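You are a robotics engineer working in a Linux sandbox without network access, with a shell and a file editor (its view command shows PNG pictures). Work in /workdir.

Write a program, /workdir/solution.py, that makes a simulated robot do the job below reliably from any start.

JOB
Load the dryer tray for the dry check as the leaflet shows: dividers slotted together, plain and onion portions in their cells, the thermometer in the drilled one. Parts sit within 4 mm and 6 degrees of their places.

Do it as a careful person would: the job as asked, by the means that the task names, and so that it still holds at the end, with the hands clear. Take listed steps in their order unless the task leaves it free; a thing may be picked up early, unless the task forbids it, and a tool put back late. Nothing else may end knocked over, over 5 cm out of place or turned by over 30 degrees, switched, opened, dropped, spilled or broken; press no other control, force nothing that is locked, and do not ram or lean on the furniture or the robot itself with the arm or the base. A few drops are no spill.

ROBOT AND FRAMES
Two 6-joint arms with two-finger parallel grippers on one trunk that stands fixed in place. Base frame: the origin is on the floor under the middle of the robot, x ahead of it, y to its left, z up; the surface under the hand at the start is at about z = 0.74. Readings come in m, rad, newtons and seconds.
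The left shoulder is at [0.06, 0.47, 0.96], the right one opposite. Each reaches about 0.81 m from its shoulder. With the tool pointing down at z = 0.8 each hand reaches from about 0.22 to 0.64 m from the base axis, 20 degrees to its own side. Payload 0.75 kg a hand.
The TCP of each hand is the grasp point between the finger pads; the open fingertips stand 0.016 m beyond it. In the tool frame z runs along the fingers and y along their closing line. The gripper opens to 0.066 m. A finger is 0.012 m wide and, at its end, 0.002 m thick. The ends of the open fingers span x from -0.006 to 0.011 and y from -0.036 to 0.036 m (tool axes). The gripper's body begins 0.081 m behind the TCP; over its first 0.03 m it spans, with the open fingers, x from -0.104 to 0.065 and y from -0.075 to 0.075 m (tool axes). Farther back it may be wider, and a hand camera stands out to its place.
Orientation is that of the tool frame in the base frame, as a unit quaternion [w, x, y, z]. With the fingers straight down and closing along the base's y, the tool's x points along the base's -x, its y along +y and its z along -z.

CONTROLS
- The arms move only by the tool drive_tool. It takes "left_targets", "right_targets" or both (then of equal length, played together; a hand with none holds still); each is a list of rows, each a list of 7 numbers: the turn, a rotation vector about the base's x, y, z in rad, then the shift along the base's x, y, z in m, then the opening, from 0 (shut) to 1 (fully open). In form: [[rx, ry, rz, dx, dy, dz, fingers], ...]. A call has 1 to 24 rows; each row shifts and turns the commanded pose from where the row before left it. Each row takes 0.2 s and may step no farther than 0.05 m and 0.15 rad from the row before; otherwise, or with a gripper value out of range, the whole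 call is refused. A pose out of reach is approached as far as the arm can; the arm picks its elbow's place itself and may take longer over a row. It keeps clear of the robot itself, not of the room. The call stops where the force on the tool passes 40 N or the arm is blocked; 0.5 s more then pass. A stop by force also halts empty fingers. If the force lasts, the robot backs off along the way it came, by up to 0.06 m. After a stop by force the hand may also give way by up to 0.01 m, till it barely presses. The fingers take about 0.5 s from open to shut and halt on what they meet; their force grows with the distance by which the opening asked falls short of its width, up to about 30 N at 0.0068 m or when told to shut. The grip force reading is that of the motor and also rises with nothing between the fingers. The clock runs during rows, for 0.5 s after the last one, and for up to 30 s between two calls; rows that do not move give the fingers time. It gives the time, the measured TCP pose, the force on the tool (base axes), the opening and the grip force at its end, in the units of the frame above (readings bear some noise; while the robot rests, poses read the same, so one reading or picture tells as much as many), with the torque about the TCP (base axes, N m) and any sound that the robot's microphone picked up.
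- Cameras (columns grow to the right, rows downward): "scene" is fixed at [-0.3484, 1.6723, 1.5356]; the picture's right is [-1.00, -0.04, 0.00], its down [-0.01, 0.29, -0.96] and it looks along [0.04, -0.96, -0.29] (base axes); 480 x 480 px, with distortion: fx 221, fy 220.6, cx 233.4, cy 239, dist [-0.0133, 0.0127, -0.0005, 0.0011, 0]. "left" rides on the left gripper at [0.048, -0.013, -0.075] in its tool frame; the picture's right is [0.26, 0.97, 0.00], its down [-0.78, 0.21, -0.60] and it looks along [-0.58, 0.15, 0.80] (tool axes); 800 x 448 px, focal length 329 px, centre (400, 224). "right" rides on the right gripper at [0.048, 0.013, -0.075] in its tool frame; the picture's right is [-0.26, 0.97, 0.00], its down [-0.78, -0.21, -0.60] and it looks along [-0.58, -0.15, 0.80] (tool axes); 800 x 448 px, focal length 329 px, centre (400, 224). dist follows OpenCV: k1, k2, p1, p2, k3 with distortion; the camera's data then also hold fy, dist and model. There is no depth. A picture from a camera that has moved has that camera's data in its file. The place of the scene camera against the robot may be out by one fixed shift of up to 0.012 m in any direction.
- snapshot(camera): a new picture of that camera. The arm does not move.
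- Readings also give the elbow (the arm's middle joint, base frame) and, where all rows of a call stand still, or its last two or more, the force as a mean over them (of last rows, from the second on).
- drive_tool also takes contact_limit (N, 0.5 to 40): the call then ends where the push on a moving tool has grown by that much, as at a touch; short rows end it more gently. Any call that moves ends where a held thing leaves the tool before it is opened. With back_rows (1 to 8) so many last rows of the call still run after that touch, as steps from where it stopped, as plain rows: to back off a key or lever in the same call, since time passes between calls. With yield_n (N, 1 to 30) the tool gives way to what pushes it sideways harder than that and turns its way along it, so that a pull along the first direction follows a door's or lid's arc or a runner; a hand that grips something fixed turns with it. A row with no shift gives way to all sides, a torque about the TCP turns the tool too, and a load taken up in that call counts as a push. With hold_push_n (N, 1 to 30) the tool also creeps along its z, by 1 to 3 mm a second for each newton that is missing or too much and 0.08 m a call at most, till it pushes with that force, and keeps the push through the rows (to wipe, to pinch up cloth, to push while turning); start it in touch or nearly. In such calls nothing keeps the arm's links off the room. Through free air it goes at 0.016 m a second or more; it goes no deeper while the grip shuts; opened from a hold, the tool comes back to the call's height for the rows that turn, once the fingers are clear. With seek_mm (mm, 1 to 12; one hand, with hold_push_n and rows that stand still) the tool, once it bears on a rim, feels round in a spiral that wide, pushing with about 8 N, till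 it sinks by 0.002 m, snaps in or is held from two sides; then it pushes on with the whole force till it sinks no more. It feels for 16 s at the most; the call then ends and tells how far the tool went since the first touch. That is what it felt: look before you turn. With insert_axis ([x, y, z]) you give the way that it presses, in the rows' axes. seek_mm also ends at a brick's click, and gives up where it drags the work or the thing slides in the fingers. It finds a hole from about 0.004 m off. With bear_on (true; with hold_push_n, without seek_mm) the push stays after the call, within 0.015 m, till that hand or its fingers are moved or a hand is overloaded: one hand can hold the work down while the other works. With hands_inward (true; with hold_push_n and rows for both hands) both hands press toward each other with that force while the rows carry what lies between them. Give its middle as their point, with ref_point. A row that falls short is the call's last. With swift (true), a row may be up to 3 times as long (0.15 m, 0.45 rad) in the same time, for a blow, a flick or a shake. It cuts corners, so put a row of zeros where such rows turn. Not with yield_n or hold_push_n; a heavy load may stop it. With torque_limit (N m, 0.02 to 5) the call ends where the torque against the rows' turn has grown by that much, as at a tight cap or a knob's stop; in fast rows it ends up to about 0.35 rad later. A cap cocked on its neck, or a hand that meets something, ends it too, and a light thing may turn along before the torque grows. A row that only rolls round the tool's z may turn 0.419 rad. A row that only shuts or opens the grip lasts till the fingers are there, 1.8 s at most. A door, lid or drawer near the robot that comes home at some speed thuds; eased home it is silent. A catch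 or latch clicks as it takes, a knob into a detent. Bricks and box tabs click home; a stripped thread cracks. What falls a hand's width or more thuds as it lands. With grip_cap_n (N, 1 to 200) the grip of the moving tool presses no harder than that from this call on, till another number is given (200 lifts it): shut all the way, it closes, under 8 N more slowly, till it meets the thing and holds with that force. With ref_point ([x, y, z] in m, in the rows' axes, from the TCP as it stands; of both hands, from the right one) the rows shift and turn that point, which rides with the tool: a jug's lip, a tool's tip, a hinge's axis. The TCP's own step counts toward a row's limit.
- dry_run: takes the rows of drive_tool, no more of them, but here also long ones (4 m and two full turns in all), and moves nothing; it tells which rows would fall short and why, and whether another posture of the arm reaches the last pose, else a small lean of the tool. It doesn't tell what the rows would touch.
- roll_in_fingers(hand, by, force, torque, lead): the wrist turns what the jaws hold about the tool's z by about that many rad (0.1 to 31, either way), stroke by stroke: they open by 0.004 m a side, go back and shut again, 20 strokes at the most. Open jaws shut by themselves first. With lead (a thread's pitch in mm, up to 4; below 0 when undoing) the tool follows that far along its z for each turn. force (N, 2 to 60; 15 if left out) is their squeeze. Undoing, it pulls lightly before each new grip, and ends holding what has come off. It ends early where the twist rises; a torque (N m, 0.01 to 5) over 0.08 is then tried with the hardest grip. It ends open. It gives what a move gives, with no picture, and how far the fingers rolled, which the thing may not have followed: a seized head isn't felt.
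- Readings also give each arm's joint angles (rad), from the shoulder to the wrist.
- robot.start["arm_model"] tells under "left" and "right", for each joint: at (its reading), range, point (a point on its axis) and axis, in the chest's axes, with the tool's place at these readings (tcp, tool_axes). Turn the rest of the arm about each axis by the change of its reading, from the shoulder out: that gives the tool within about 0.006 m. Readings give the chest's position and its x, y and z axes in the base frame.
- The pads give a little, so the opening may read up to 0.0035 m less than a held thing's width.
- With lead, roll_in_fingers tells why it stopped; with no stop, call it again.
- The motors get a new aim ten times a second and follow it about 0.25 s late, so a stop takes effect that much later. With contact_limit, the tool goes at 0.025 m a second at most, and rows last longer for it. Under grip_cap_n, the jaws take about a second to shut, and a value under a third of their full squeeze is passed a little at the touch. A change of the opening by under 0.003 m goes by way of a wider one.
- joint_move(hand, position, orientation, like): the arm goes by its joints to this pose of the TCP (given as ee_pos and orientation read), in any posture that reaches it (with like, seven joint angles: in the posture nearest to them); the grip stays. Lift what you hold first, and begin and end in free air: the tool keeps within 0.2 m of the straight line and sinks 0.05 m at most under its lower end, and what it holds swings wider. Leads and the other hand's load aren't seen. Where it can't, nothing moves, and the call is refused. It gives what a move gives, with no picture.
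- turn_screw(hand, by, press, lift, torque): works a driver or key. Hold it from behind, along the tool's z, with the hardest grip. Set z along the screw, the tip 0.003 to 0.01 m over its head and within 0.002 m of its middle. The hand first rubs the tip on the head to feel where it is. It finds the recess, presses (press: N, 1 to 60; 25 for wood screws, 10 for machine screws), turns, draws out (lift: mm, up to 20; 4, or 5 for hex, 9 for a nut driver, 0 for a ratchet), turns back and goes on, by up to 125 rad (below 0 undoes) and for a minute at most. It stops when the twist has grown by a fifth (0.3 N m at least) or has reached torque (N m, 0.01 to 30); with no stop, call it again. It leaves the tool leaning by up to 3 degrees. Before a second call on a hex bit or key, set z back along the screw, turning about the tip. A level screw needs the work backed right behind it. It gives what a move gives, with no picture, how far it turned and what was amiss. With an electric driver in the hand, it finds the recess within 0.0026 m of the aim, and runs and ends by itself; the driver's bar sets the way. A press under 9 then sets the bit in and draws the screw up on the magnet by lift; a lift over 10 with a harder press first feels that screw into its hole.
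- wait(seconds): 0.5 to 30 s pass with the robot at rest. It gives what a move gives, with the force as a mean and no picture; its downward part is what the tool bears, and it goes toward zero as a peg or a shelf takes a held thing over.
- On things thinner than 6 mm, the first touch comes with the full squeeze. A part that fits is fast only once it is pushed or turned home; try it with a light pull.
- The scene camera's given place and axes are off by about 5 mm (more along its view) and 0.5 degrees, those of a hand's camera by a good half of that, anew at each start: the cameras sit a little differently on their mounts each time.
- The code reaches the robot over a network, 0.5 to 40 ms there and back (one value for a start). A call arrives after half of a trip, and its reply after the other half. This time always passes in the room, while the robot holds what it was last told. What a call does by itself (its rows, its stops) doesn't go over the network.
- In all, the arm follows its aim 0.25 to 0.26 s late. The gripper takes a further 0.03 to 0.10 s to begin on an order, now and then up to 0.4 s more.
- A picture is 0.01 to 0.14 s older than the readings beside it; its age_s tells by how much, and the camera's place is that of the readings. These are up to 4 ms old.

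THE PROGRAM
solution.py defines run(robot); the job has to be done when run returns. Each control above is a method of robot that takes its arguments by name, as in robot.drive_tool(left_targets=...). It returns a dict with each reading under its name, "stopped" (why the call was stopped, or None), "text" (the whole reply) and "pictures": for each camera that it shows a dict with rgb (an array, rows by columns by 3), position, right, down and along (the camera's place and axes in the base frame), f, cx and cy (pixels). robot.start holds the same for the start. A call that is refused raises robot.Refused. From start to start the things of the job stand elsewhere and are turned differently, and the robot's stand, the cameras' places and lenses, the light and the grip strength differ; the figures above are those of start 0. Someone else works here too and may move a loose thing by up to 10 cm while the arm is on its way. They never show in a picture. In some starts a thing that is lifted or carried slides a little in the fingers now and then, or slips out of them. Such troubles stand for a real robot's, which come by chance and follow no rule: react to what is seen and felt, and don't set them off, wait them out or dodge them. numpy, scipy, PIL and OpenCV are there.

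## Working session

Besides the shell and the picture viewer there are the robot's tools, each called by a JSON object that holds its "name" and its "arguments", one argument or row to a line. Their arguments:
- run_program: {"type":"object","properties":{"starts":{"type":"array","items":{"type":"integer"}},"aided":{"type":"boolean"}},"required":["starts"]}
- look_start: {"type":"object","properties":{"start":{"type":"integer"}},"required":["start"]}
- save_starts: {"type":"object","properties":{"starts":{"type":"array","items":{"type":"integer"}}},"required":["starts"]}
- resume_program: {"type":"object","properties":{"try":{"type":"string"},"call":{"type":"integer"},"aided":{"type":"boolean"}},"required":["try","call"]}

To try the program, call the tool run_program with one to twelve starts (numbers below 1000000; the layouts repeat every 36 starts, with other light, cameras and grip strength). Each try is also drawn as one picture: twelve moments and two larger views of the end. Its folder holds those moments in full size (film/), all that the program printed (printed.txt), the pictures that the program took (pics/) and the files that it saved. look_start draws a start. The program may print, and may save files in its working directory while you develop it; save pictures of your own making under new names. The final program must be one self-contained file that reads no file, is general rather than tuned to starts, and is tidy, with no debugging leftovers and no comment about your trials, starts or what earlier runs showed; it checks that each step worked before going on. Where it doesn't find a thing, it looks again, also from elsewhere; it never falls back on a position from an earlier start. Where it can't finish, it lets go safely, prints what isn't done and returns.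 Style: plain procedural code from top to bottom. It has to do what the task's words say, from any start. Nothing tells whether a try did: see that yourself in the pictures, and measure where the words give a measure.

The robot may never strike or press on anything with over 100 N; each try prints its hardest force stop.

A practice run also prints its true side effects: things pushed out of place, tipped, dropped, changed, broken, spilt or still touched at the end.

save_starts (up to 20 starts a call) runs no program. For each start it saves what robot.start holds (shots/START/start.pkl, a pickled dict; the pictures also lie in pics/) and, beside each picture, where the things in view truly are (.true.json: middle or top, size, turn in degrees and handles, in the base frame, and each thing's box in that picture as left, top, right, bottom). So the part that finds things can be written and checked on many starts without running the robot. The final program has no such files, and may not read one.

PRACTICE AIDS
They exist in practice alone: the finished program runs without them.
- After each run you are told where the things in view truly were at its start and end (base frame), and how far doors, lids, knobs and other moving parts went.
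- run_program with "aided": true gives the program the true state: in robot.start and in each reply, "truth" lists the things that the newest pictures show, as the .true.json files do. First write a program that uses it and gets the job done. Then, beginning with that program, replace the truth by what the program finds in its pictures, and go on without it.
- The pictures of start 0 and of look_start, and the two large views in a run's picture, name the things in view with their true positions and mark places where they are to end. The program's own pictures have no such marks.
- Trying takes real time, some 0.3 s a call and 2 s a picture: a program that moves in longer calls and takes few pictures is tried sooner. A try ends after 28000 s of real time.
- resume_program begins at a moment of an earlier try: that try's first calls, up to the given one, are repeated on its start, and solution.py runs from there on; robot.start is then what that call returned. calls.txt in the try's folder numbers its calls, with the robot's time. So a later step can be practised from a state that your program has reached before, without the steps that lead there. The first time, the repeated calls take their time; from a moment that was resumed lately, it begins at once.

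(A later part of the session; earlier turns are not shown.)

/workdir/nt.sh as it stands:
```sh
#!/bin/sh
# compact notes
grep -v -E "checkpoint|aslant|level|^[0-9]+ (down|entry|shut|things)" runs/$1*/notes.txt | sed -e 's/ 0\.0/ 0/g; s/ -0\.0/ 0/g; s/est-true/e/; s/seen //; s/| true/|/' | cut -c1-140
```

{"name": "run_program", "arguments": {
  "starts": [14,42,51,54,55,57],
  "aided": true
}}

```text
start 14: the program ran to its end; ended at 1454 s after 918 calls; force stops 0; side effects: none; picture: runs/031_start14/film.png
truly, at the start (base frame, m): dryer tray middle [0.629, 0.12, 0.758], turned -90.0 degrees; long divider middle [0.481, 0.12, 0.756], turned -90.0 degrees; cross divider middle [0.355, 0.142, 0.748], turned -90.0 degrees; cross divider middle [0.398, 0.005, 0.756], turned -90.0 degrees; cross divider middle [0.438, 0.235, 0.756], turned -90.0 degrees; cross divider middle [0.438, 0.005, 0.756], turned -90.0 degrees; plain beef portion middle [0.456, 0.436, 0.759], turned 3.0 degrees; plain beef portion middle [0.409, 0.572, 0.759], turned -94.0 degrees; plain beef portion middle [0.581, 0.435, 0.759], turned -2.0 degrees; plain beef portion middle [0.595, 0.539, 0.759], turned 57.0 degrees; onion beef portion middle [0.436, -0.195, 0.759], turned 3.0 degrees; onion beef portion middle [0.425, -0.319, 0.759], turned 10.0 degrees; onion beef portion middle [0.556, -0.195, 0.759], turned -5.0 degrees; onion beef portion middle [0.628, -0.415, 0.751], turned 4.0 degrees; onion beef portion middle [0.676, -0.195, 0.759], turned 3.0 degrees; drilled onion portion middle [0.689, -0.308, 0.759], turned 134.0 degrees
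truly, at the end (base frame, m): dryer tray middle [0.629, 0.121, 0.758], turned -90.0 degrees; long divider middle [0.63, 0.121, 0.759], turned -91.0 degrees; cross divider middle [0.63, 0.17, 0.759], turned 1.0 degrees; cross divider middle [0.631, 0.268, 0.759], turned 1.0 degrees; plain beef portion middle [0.675, 0.317, 0.762], turned -90.0 degrees; plain beef portion middle [0.583, 0.319, 0.762], turned -90.0 degrees; plain beef portion middle [0.583, 0.22, 0.762], turned -90.0 degrees; plain beef portion middle [0.678, 0.219, 0.762], turned -92.0 degrees; onion beef portion middle [0.581, 0.121, 0.762], turned 89.0 degrees; onion beef portion middle [0.673, -0.076, 0.762], turned 90.0 degrees; onion beef portion middle [0.676, 0.022, 0.762], turned 89.0 degrees; onion beef portion middle [0.582, 0.022, 0.762], turned 89.0 degrees; onion beef portion middle [0.675, 0.12, 0.762], turned 89.0 degrees; drilled onion portion middle [0.582, -0.074, 0.762], turned -88.0 degrees; thermometer stand middle [0.686, 0.48, 0.758], turned -90.0 degrees
Trouble: the cross is not where it was
The tray is loaded.
calls 918 pictures 277 real s 1616 cpu 190

start 42: the program ran to its end; ended at 1259 s after 822 calls; force stops 0; side effects: none; picture: runs/031_start42/film.png
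truly, at the start (base frame, m): dryer tray middle [0.628, 0.07, 0.758], turned -90.0 degrees; long divider middle [0.48, 0.07, 0.756], turned -90.0 degrees; cross divider middle [0.397, 0.185, 0.756], turned -90.0 degrees; cross divider middle [0.398, -0.045, 0.756], turned -90.0 degrees; cross divider middle [0.437, 0.185, 0.756], turned -90.0 degrees; cross divider middle [0.438, -0.045, 0.756], turned -90.0 degrees; plain beef portion middle [0.548, 0.573, 0.751], turned -177.0 degrees; plain beef portion middle [0.397, 0.449, 0.759], turned 177.0 degrees; plain beef portion middle [0.58, 0.385, 0.759], turned -2.0 degrees; plain beef portion middle [0.58, 0.475, 0.759], turned 5.0 degrees; onion beef portion middle [0.436, -0.245, 0.759], turned 3.0 degrees; onion beef portion middle [0.43, -0.453, 0.751], turned -107.0 degrees; onion beef portion middle [0.556, -0.245, 0.759], turned -5.0 degrees; onion beef portion middle [0.554, -0.428, 0.751], turned -148.0 degrees; onion beef portion middle [0.708, -0.25, 0.759], turned 170.0 degrees; drilled onion portion middle [0.676, -0.335, 0.759], turned -2.0 degrees
truly, at the end (base frame, m): dryer tray middle [0.63, 0.071, 0.758], turned -90.0 degrees; long divider middle [0.631, 0.071, 0.759], turned -90.0 degrees; cross divider middle [0.632, 0.219, 0.759], turned 0.0 degrees; plain beef portion middle [0.677, 0.268, 0.762], turned -90.0 degrees; plain beef portion middle [0.582, 0.268, 0.762], turned 90.0 degrees; plain beef portion middle [0.582, 0.168, 0.762], turned -90.0 degrees; plain beef portion middle [0.676, 0.17, 0.762], turned -90.0 degrees; onion beef portion middle [0.584, -0.03, 0.762], turned -90.0 degrees; onion beef portion middle [0.677, -0.125, 0.762], turned -91.0 degrees; onion beef portion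 middle [0.675, -0.026, 0.762], turned -89.0 degrees; drilled onion portion middle [0.582, -0.127, 0.762], turned 90.0 degrees; thermometer stand middle [0.685, 0.43, 0.758], turned -90.0 degrees
The tray is loaded.
calls 822 pictures 279 real s 1486 cpu 172

start 51: the program ran to its end; ended at 1733 s after 1109 calls; force stops 0; side effects: none; picture: runs/031_start51/film.png
truly, at the start (base frame, m): dryer tray middle [0.628, 0.07, 0.758], turned -90.0 degrees; long divider middle [0.48, 0.07, 0.756], turned -90.0 degrees; cross divider middle [0.397, 0.185, 0.756], turned -90.0 degrees; cross divider middle [0.398, -0.045, 0.756], turned -90.0 degrees; cross divider middle [0.437, 0.185, 0.756], turned -90.0 degrees; cross divider middle [0.438, -0.045, 0.756], turned -90.0 degrees; plain beef portion middle [0.5, 0.432, 0.759], turned 97.0 degrees; plain beef portion middle [0.505, 0.593, 0.751], turned 135.0 degrees; plain beef portion middle [0.594, 0.401, 0.759], turned 177.0 degrees; plain beef portion middle [0.775, 0.469, 0.755], turned -54.0 degrees; onion beef portion middle [0.436, -0.245, 0.759], turned 3.0 degrees; onion beef portion middle [0.485, -0.445, 0.751], turned 30.0 degrees; onion beef portion middle [0.556, -0.245, 0.759], turned -5.0 degrees; onion beef portion middle [0.556, -0.335, 0.759], turned 2.0 degrees; onion beef portion middle [0.695, -0.337, 0.759], turned -88.0 degrees; drilled onion portion middle [0.618, -0.448, 0.751], turned -24.0 degrees
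truly, at the end (base frame, m): dryer tray middle [0.629, 0.071, 0.758], turned -90.0 degrees; long divider middle [0.629, 0.072, 0.759], turned -89.0 degrees; cross divider middle [0.628, 0.219, 0.759], turned 0.0 degrees; plain beef portion middle [0.674, 0.269, 0.762], turned 90.0 degrees; plain beef portion middle [0.581, 0.171, 0.762], turned 90.0 degrees; plain beef portion middle [0.674, 0.171, 0.762], turned -89.0 degrees; plain beef portion middle [0.58, 0.268, 0.762], turned -90.0 degrees; onion beef portion middle [0.676, 0.071, 0.762], turned 91.0 degrees; onion beef portion middle [0.676, -0.028, 0.762], turned 90.0 degrees; onion beef portion middle [0.679, -0.125, 0.762], turned -90.0 degrees; drilled onion portion middle [0.582, -0.127, 0.762], turned 90.0 degrees; thermometer stand middle [0.685, 0.43, 0.758], turned -90.0 degrees
Trouble: the portion does not go down into its place
Trouble: the portion does not go down into its place
Trouble: the portion does not go down into its place
Trouble: the portion does not go down into its place
Trouble: the portion does not go down into its place
Trouble: the portion does not go down into its place
Trouble: the portion does not go down into its place
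Trouble: the portion does not go down into its place
Trouble: the portion is not where it was
The tray is loaded.
calls 1109 pictures 302 real s 1855 cpu 185

start 54: the program ran to its end; ended at 1179 s after 751 calls; force stops 0; side effects: none; picture: runs/031_start54/film.png
truly, at the start (base frame, m): dryer tray middle [0.579, 0.07, 0.758], turned -90.0 degrees; long divider middle [0.43, 0.07, 0.756], turned -90.0 degrees; cross divider middle [0.388, 0.185, 0.756], turned -90.0 degrees; cross divider middle [0.388, -0.045, 0.756], turned -90.0 degrees; plain beef portion middle [0.381, 0.403, 0.759], turned -149.0 degrees; plain beef portion middle [0.369, 0.54, 0.756], turned -142.0 degrees; plain beef portion middle [0.53, 0.385, 0.759], turned -2.0 degrees; plain beef portion middle [0.532, 0.515, 0.759], turned 85.0 degrees; onion beef portion middle [0.343, -0.226, 0.759], turned 55.0 degrees; onion beef portion middle [0.367, -0.355, 0.759], turned -56.0 degrees; onion beef portion middle [0.53, -0.443, 0.751], turned -176.0 degrees; onion beef portion middle [0.528, -0.304, 0.759], turned -102.0 degrees; onion beef portion middle [0.626, -0.245, 0.759], turned 3.0 degrees; drilled onion portion middle [0.626, -0.335, 0.759], turned -2.0 degrees; green board middle [0.503, 0.07, 0.744], turned -90.0 degrees; thermometer stand middle [0.636, 0.43, 0.758], turned -90.0 degrees
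truly, at the end (base frame, m): dryer tray middle [0.58, 0.071, 0.758], turned -90.0 degrees; long divider middle [0.581, 0.073, 0.759], turned -90.0 degrees; cross divider middle [0.581, 0.22, 0.759], turned -180.0 degrees; plain beef portion middle [0.628, 0.268, 0.762], turned -90.0 degrees; plain beef portion middle [0.532, 0.266, 0.762], turned 90.0 degrees; plain beef portion middle [0.627, 0.171, 0.762], turned -89.0 degrees; onion beef portion middle [0.627, -0.124, 0.762], turned -90.0 degrees; onion beef portion middle [0.627, -0.028, 0.762], turned -90.0 degrees; onion beef portion middle [0.628, 0.073, 0.762], turned -90.0 degrees; drilled onion portion middle [0.533, -0.125, 0.762], turned 91.0 degrees; thermometer stand middle [0.636, 0.43, 0.758], turned -90.0 degrees
Trouble: the hands cannot meet
The tray is loaded.
calls 751 pictures 255 real s 1403 cpu 172

start 55: the program ran to its end; ended at 1079 s after 683 calls; force stops 0; side effects: none; picture: runs/031_start55/film.png
truly, at the start (base frame, m): dryer tray middle [0.529, 0.02, 0.758], turned -90.0 degrees; long divider middle [0.38, 0.02, 0.756], turned -90.0 degrees; cross divider middle [0.281, 0.149, 0.756], turned -98.0 degrees; cross divider middle [0.338, 0.135, 0.756], turned -90.0 degrees; cross divider middle [0.338, -0.095, 0.756], turned -90.0 degrees; plain beef portion middle [0.305, 0.353, 0.759], turned 146.0 degrees; plain beef portion middle [0.309, 0.48, 0.758], turned 51.0 degrees; plain beef portion middle [0.467, 0.373, 0.759], turned 23.0 degrees; plain beef portion middle [0.472, 0.536, 0.751], turned -31.0 degrees; onion beef portion middle [0.336, -0.295, 0.759], turned 3.0 degrees; onion beef portion middle [0.311, -0.418, 0.759], turned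 -71.0 degrees; onion beef portion middle [0.456, -0.295, 0.759], turned -5.0 degrees; onion beef portion middle [0.448, -0.47, 0.755], turned 48.0 degrees; onion beef portion middle [0.576, -0.295, 0.759], turned 3.0 degrees; drilled onion portion middle [0.573, -0.419, 0.759], turned 3.0 degrees; green board middle [0.453, 0.02, 0.744], turned -90.0 degrees
truly, at the end (base frame, m): dryer tray middle [0.529, 0.02, 0.758], turned -90.0 degrees; long divider middle [0.529, 0.021, 0.759], turned -90.0 degrees; plain beef portion middle [0.483, 0.216, 0.762], turned -90.0 degrees; plain beef portion middle [0.573, 0.216, 0.762], turned 91.0 degrees; onion beef portion middle [0.577, -0.175, 0.762], turned -90.0 degrees; onion beef portion middle [0.482, 0.019, 0.762], turned 90.0 degrees; thermometer stand middle [0.586, 0.38, 0.758], turned -90.0 degrees
The tray is loaded.
calls 683 pictures 225 real s 1319 cpu 146

start 57: the program ran to its end; ended at 956 s after 584 calls; force stops 0; side effects: none; picture: runs/031_start57/film.png
truly, at the start (base frame, m): dryer tray middle [0.579, -0.03, 0.758], turned -90.0 degrees; long divider middle [0.43, -0.03, 0.756], turned -90.0 degrees; cross divider middle [0.323, 0.235, 0.756], turned 99.0 degrees; cross divider middle [0.348, -0.145, 0.756], turned -90.0 degrees; cross divider middle [0.388, 0.085, 0.756], turned -90.0 degrees; cross divider middle [0.388, -0.145, 0.756], turned -90.0 degrees; plain beef portion middle [0.501, 0.496, 0.751], turned 154.0 degrees; plain beef portion middle [0.362, 0.488, 0.751], turned -123.0 degrees; plain beef portion middle [0.531, 0.285, 0.759], turned -2.0 degrees; plain beef portion middle [0.531, 0.375, 0.759], turned 5.0 degrees; onion beef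 portion middle [0.354, -0.296, 0.759], turned 93.0 degrees; onion beef portion middle [0.365, -0.412, 0.759], turned 84.0 degrees; onion beef portion middle [0.474, -0.364, 0.759], turned 153.0 degrees; onion beef portion middle [0.483, -0.479, 0.759], turned -108.0 degrees; onion beef portion middle [0.626, -0.345, 0.759], turned 3.0 degrees; drilled onion portion middle [0.601, -0.528, 0.751], turned 15.0 degrees
truly, at the end (base frame, m): dryer tray middle [0.578, -0.03, 0.758], turned -90.0 degrees; long divider middle [0.58, -0.03, 0.759], turned -90.0 degrees; cross divider middle [0.58, -0.178, 0.759], turned 0.0 degrees; plain beef portion middle [0.625, 0.167, 0.762], turned -90.0 degrees; onion beef portion middle [0.623, -0.227, 0.762], turned 89.0 degrees; onion beef portion middle [0.531, -0.128, 0.762], turned 89.0 degrees; onion beef portion middle [0.624, -0.128, 0.762], turned 90.0 degrees; onion beef portion middle [0.531, -0.029, 0.762], turned -91.0 degrees; drilled onion portion middle [0.53, -0.226, 0.762], turned -90.0 degrees; button thermometer middle [0.531, -0.226, 0.775], turned 108.0 degrees; thermometer stand middle [0.636, 0.33, 0.758], turned -90.0 degrees
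The tray is loaded.
calls 584 pictures 180 real s 1155 cpu 127
```

```bash
cd /workdir && grep -n -m1 "does not go down" runs/031_start51/notes.txt; grep -v -E "checkpoint|aslant|level" runs/031_start51/notes.txt | grep -B30 -A8 -m1 "does not go down" | cut -c1-150; grep -E "== plan|TROUBLE" runs/031_start51/notes.txt | sed -n 8,50p | cut -c1-130
```

```text
216:496 TROUBLE the portion does not go down into its place 
428 held portion 0.5 -0.3 0.4 0.0 -0.8 -0.3 seen 0.85/0.90 n34 | true 99 -42 78 y1 t1 est-true -0.3 -1.0 -1.8 y-0.5 1.00 1.14
430 held portion 0.1 -0.2 -0.7 0.0 0.3 -0.1 seen 0.88/0.95 n52 | true 100 -47 35 y0 t1 est-true 0.5 -0.5 -0.3 y0.1 1.00 1.18
431 entry portion -0.3 -0.3 0.4 
432 lower portion 1.0 -0.4 -0.2 
437 placed portion -0.4 1.0 -0.4 0.0 0.0 0.2 seen 0.94/0.96 n76 | true 98 -47 4 y0 t0 est-true -0.6 -0.2 -0.9 y0.2
437 == plan onion none gap inf wanted 0.002
440 before portion 0.1 -0.8 0.0 0.0 0.0 0.6 seen 0.92/0.97 n71 onion 0.78 1.01 q7 | true 405 258 1 y2 t0 est-true 1.9 -0.6 -0.9 y0.1
443 down portion 0.1 -0.6 -0.8 
444 shut portion 0.1 -0.6 -0.4 w 66.1 0.0
457 found portion  seen 0.98/0.99 n244 onion 0.78 1.01 q7 | true 406 277 1 y-14 t0 est-true 2.3 -0.9 -0.9 y-0.4
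457 == plan onion right lean-30 off-8 yaw-90 cost 15.0 from 717.2 -343.9 759.0 gap inf wanted 0.004
461 before portion -1.4 0.2 0.0 0.0 -0.0 0.3 seen 0.94/0.97 n84 onion 0.78 1.01 q7 | true 406 277 1 y-14 t0 est-true 2.1 -5.1 -0.9 y-0.1
463 down portion -0.2 -0.5 -1.8 
464 shut portion -0.8 -0.4 -1.8 w 66.1 57.9
467 held portion 1.9 -0.5 -2.0 0.1 0.1 -0.1 seen 0.76/0.83 n50 | true 200 46 80 y0 t11 est-true -0.2 -2.6 0.6 y0.3 1.00 1.03
469 held portion -0.1 -0.2 -0.4 0.1 0.8 -0.1 seen 0.83/0.86 n53 | true 196 51 36 y1 t11 est-true -0.1 -2.7 1.2 y-0.5 1.00 1.12
473 entry portion -0.4 0.2 0.3 
474 lower portion -0.5 -1.1 -6.3 
476 held portion -0.3 -0.2 0.1 0.1 0.2 -0.1 seen 0.86/0.80 n52 | true 195 51 34 y0 t11 est-true 0.8 -1.5 1.0 y0.0 1.00 1.16
477 entry portion -0.6 -0.4 -3.3 
478 lower portion -1.2 -2.6 -5.8 
480 held portion 0.4 -0.0 -0.1 0.1 -0.6 -0.0 seen 0.88/0.85 n52 | true 194 49 33 y0 t11 est-true 0.5 -1.6 1.3 y-0.0 1.00 1.18
482 entry portion 0.1 0.2 -3.0 
483 lower portion -2.2 -2.0 -6.0 
485 held portion -0.1 0.0 -0.1 0.1 0.1 -0.0 seen 0.86/0.81 n54 | true 200 50 34 y-1 t11 est-true 0.0 -1.7 0.5 y0.7 1.00 1.17
487 entry portion -0.0 -0.5 0.1 
488 lower portion -0.4 -0.5 -5.9 
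490 held portion -0.0 0.0 0.3 0.1 -0.2 -0.1 seen 0.88/0.85 n52 | true 196 49 32 y0 t11 est-true 0.3 -0.8 1.2 y0.0 1.00 1.18
491 entry portion 0.5 0.2 -3.1 
492 lower portion -2.6 -0.7 -5.5 
496 TROUBLE the portion does not go down into its place 
505 found portion  seen 0.97/0.99 n246 onion 0.78 1.01 q7 | true 406 275 1 y-14 t0 est-true 0.8 0.6 -0.9 y-0.1
505 == plan onion right lean-30 off-8 yaw-90 cost 14.9 from 716.2 -343.6 759.0 gap inf wanted 0.004
509 before portion -1.5 0.3 0.0 0.0 -0.0 0.2 seen 0.94/0.97 n84 onion 0.78 1.01 q7 | true 406 275 1 y-14 t0 est-true 1.2 -4.5 -0.8 y0.2
511 down portion 0.1 -1.1 -0.9 
512 shut portion -1.5 -1.9 -1.4 w 66.1 58.6
515 held portion 2.5 -0.5 -1.7 0.0 0.1 0.0 seen 0.77/0.79 n52 | true 199 49 80 y0 t12 est-true -0.2 -3.9 0.7 y-0.4 1.00 1.04
517 held portion -0.2 -0.2 -0.3 0.1 0.3 -0.1 seen 0.83/0.80 n53 | true 196 51 37 y0 t12 est-true 0.3 -2.5 0.8 y0.4 1.00 1.12
519 entry portion -0.6 -0.6 -0.2 
234 == plan plain left lean30 off8 yaw-90 cost 5.0 from 600.6 396.5 759.0 gap inf wanted 0.133
252 == plan plain left lean5 off0 yaw89 cost 0.0 from 600.6 396.5 759.0 gap inf wanted 0.001
272 == plan plain left lean5 off0 yaw89 cost 0.0 from 513.6 588.7 751.0 gap inf wanted 0.001
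292 == plan plain left lean5 off0 yaw89 cost 0.0 from 506.7 427.9 759.0 gap inf wanted 0.001
314 == plan plain none gap inf wanted 0.001
335 == plan plain left lean40 off33 yaw-90 cost 10.7 from 811.4 468.9 751.0 gap inf wanted 0.001
361 == plan onion right lean40 off-8 yaw89 cost 4.1 from 487.9 -449.2 751.0 gap inf wanted 0.001
382 == plan onion right lean20 off0 yaw89 cost 0.4 from 558.7 -249.1 759.0 gap inf wanted 0.002
400 == plan onion right lean15 off0 yaw89 cost 0.6 from 558.5 -339.3 759.0 gap inf wanted 0.002
419 == plan onion right lean5 off0 yaw89 cost 0.0 from 438.6 -248.9 759.0 gap inf wanted 0.002
437 == plan onion none gap inf wanted 0.002
457 == plan onion right lean-30 off-8 yaw-90 cost 15.0 from 717.2 -343.9 759.0 gap inf wanted 0.004
496 TROUBLE the portion does not go down into its place 
505 == plan onion right lean-30 off-8 yaw-90 cost 14.9 from 716.2 -343.6 759.0 gap inf wanted 0.004
549 TROUBLE the portion does not go down into its place 
558 == plan onion right lean-30 off-8 yaw-90 cost 14.5 from 714.9 -341.0 759.0 gap inf wanted 0.004
600 TROUBLE the portion does not go down into its place 
609 == plan onion right lean-30 off-8 yaw-89 cost 14.2 from 712.8 -337.1 759.0 gap inf wanted 0.004
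649 TROUBLE the portion does not go down into its place 
658 == plan onion right lean-30 off-8 yaw-89 cost 14.6 from 712.7 -333.3 759.0 gap inf wanted 0.004
696 TROUBLE the portion does not go down into its place 
705 == plan onion right lean-30 off-8 yaw-89 cost 14.5 from 712.2 -330.8 759.0 gap inf wanted 0.004
743 TROUBLE the portion does not go down into its place 
752 == plan onion right lean-30 off-8 yaw-89 cost 14.4 from 710.9 -326.0 759.0 gap inf wanted 0.004
795 TROUBLE the portion does not go down into its place 
804 == plan onion right lean-30 off-8 yaw-89 cost 13.6 from 706.0 -323.8 759.0 gap inf wanted 0.004
844 TROUBLE the portion does not go down into its place 
853 == plan onion right lean-30 off-8 yaw-89 cost 13.9 from 706.0 -320.4 759.0 gap inf wanted 0.004
874 == plan drilled right lean5 off0 yaw90 cost 0.0 from 621.2 -453.8 751.0 gap inf wanted 0.002
930 == plan onion right lean-15 off0 yaw-89 cost 1.1 from 489.2 -26.6 762.0 gap inf wanted 0.002
934 TROUBLE the portion is not where it was 
943 == plan onion right lean-15 off0 yaw-89 cost 1.0 from 488.7 -29.5 762.0 gap inf wanted 0.002
```

```bash
cd /workdir && ./nt.sh 031_start54 | grep -B8 -A30 -m1 "cannot meet"; cat st1.py
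```

```text
587 slid tray 1.1 -1.0 -0.2 
593 slid to tray -0.1 0.3 0 0 0 -0.3 0.75/0.88 n118 | 578 70 758 y-90 t0 e 1.7 -2.0 0.9 y-0.5
598 before tray -0.2 0.6 0 0 0 0.3 0.81/0.89 n99 | 578 70 758 y-90 t0 e 1.5 -1.4 0.9 y-0.2
607 slid tray -1.6 -0.2 0.2 
613 slid to tray 1.6 0.2 0 0 0 -0.1 0.72/0.91 n137 | 580 71 758 y-90 t0 e 1.9 -1.5 0.9 y0.1
621 spot 543.2 453.2 756.0 -> 543.0 452.9 764.1 tilt 70 0.20/0.21 0.40/0.53 0.24/0.30
621 offer 3.6750421112028184 0
625 before thermo 0.3 -1.7 0 0.2 0.1 0.5 0.55 at 543.4 451.2 764.1 tilt 69.7
634 TROUBLE the hands cannot meet 
668 inspect tray-home 1.6 0.4 0.2 0 0 0.2 0.60
   long 0 0 off -2.5 1.4 -0.2 y-0.1 0.84/0.93 ok true -2.0 1.0 0.5
   cross -147.6 0 off -1.9 1.3 -0.3 y0.2 0.64/0.85 ok true -1.4 1.0 0.5
   cross 49.2 0 off -2.4 0.7 -0.3 y-0.2 0.47/0.78 ok 
   cross -49.2 0 off -2.9 1.6 -0.4 y1.3 0.70/0.92 ok 
   cross 147.6 0 off -2.4 0.6 -0.3 y0.0 0.54/0.85 ok 
   plain -196.8 -46.8 off 0.5 -0.1 -0.5 y-0.1 0.96/0.98 ok true 1.8 -1.2 0.5
   onion 196.8 46.8 off -2.4 -0.1 -0.5 y-0.5 0.94/0.95 ok true -1.8 0.2 0.5
   plain -98.4 -46.8 off 0.2 2.4 -0.5 y-0.1 0.97/0.98 ok true 0.4 1.8 0.5
   plain -98.4 46.8 off -2.0 -0.1 -0.5 y0.9 0.97/0.98 ok true -1.6 0.2 0.5
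   onion 98.4 -46.8 off -3.1 -0.2 -0.4 y-0.0 0.94/0.89 ok true -1.4 -0.2 0.5
   plain -196.8 46.8 off -0.7 1.5 -0.5 y-0.4 0.97/0.99 ok true -0.2 1.2 0.5
   drilled 196.8 -46.8 off -1.9 -0.7 -0.4 y0.4 0.97/0.98 ok true -0.8 -0.2 0.5
   onion 98.4 46.8 off -1.3 1.2 0 y0.6 0.90/0.88 ok true 0.6 0.2 0.5
   onion 0 46.8 off -2.5 0.8 -0.5 y-0.3 0.94/0.94 ok true -2.0 1.2 0.5
   onion 0 -46.8 off -1.7 1.1 -0.4 y0.2 0.92/0.95 ok true -1.0 0.8 0.5
676 spot 541.9 450.6 756.0 -> 542.5 451.8 764.1 tilt 69 0.21/0.22 0.39/0.52 0.22/0.28 ([0.553, 0.459, 0.757], 66)
676 offer 3.763514234271642 0
679 before thermo 0.1 -0.6 -0.1 0.3 0.2 0.9 0.49 at 542.6 451.2 764.0 tilt 69.5 ([0.553, 0.459, 0.757], 66)
688 held thermo 0.6 0.3 -1.0 0 1.7 -0.2 0.55 at 402.0 1.2 989.4 tilt 45.0 ([0.389, 007, 0.979], 44)
690 meet thermometer 0 0.2 0.2 
696 held thermo 0.6 -0.5 0.1 0.6 1.5 -0.3 0.55 at 401.2 0.4 986.7 tilt 44.1 ([0.389, 007, 0.976], 45)
703 hole [('right', '0.4 0.2'), ('left', '-1.5 -2.1')] 
703 held thermo 0.7 0 4.4 0.1 0 0 0.44 at 535.1 -125.1 819.8 tilt 0.2 ([0.533, -0.124, 0.804], 1)
706 lower thermometer -0.7 -0.3 0.2 
713 placed thermo 0.7 0.3 -0.2 -0.1 0 -0.1
743 inspect tray-home 1.6 0.4 0.3 0 0 0.2 0.62
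   long 0 0 off -2.5 1.4 -0.2 y-0.1 0.82/0.95 ok true -2.0 1.0 0.5
   cross -147.6 0 off -1.9 1.2 -0.2 y0.2 0.63/0.87 ok true -1.4 1.0 0.5
   cross 49.2 0 off -2.4 0.7 -0.3 y-0.2 0.43/0.80 ok 
import glob,sys,numpy as np,collections
np.set_printoptions(precision=1,suppress=True,linewidth=200)
D=collections.defaultdict(list);P=collections.defaultdict(list)
for f in sorted(sum([glob.glob(f'runs/{a}*/notes.txt') for a in sys.argv[1:]],[])):
    seen=set()
    for l in open(f):
        p=l.split()
        if l.startswith('   ') and 'true' in p:
            key=(p[0] if p[0] in('long','cross') else 'p',float(p[1]),float(p[2]));e=np.array(p[4:6],float);t=np.array(p[-3:-1],float)
            if np.abs(t).max()<6:
                D[key].append(e-t)
                if key not in seen: P[key].append(np.r_[e,t]);seen.add(key)
for k in sorted(D): print(k,len(D[k]),'est-true',np.mean(D[k],0),np.std(D[k],0),' first: est/true mean',np.mean(P[k],0),'sd',np.std(P[k],0))
```

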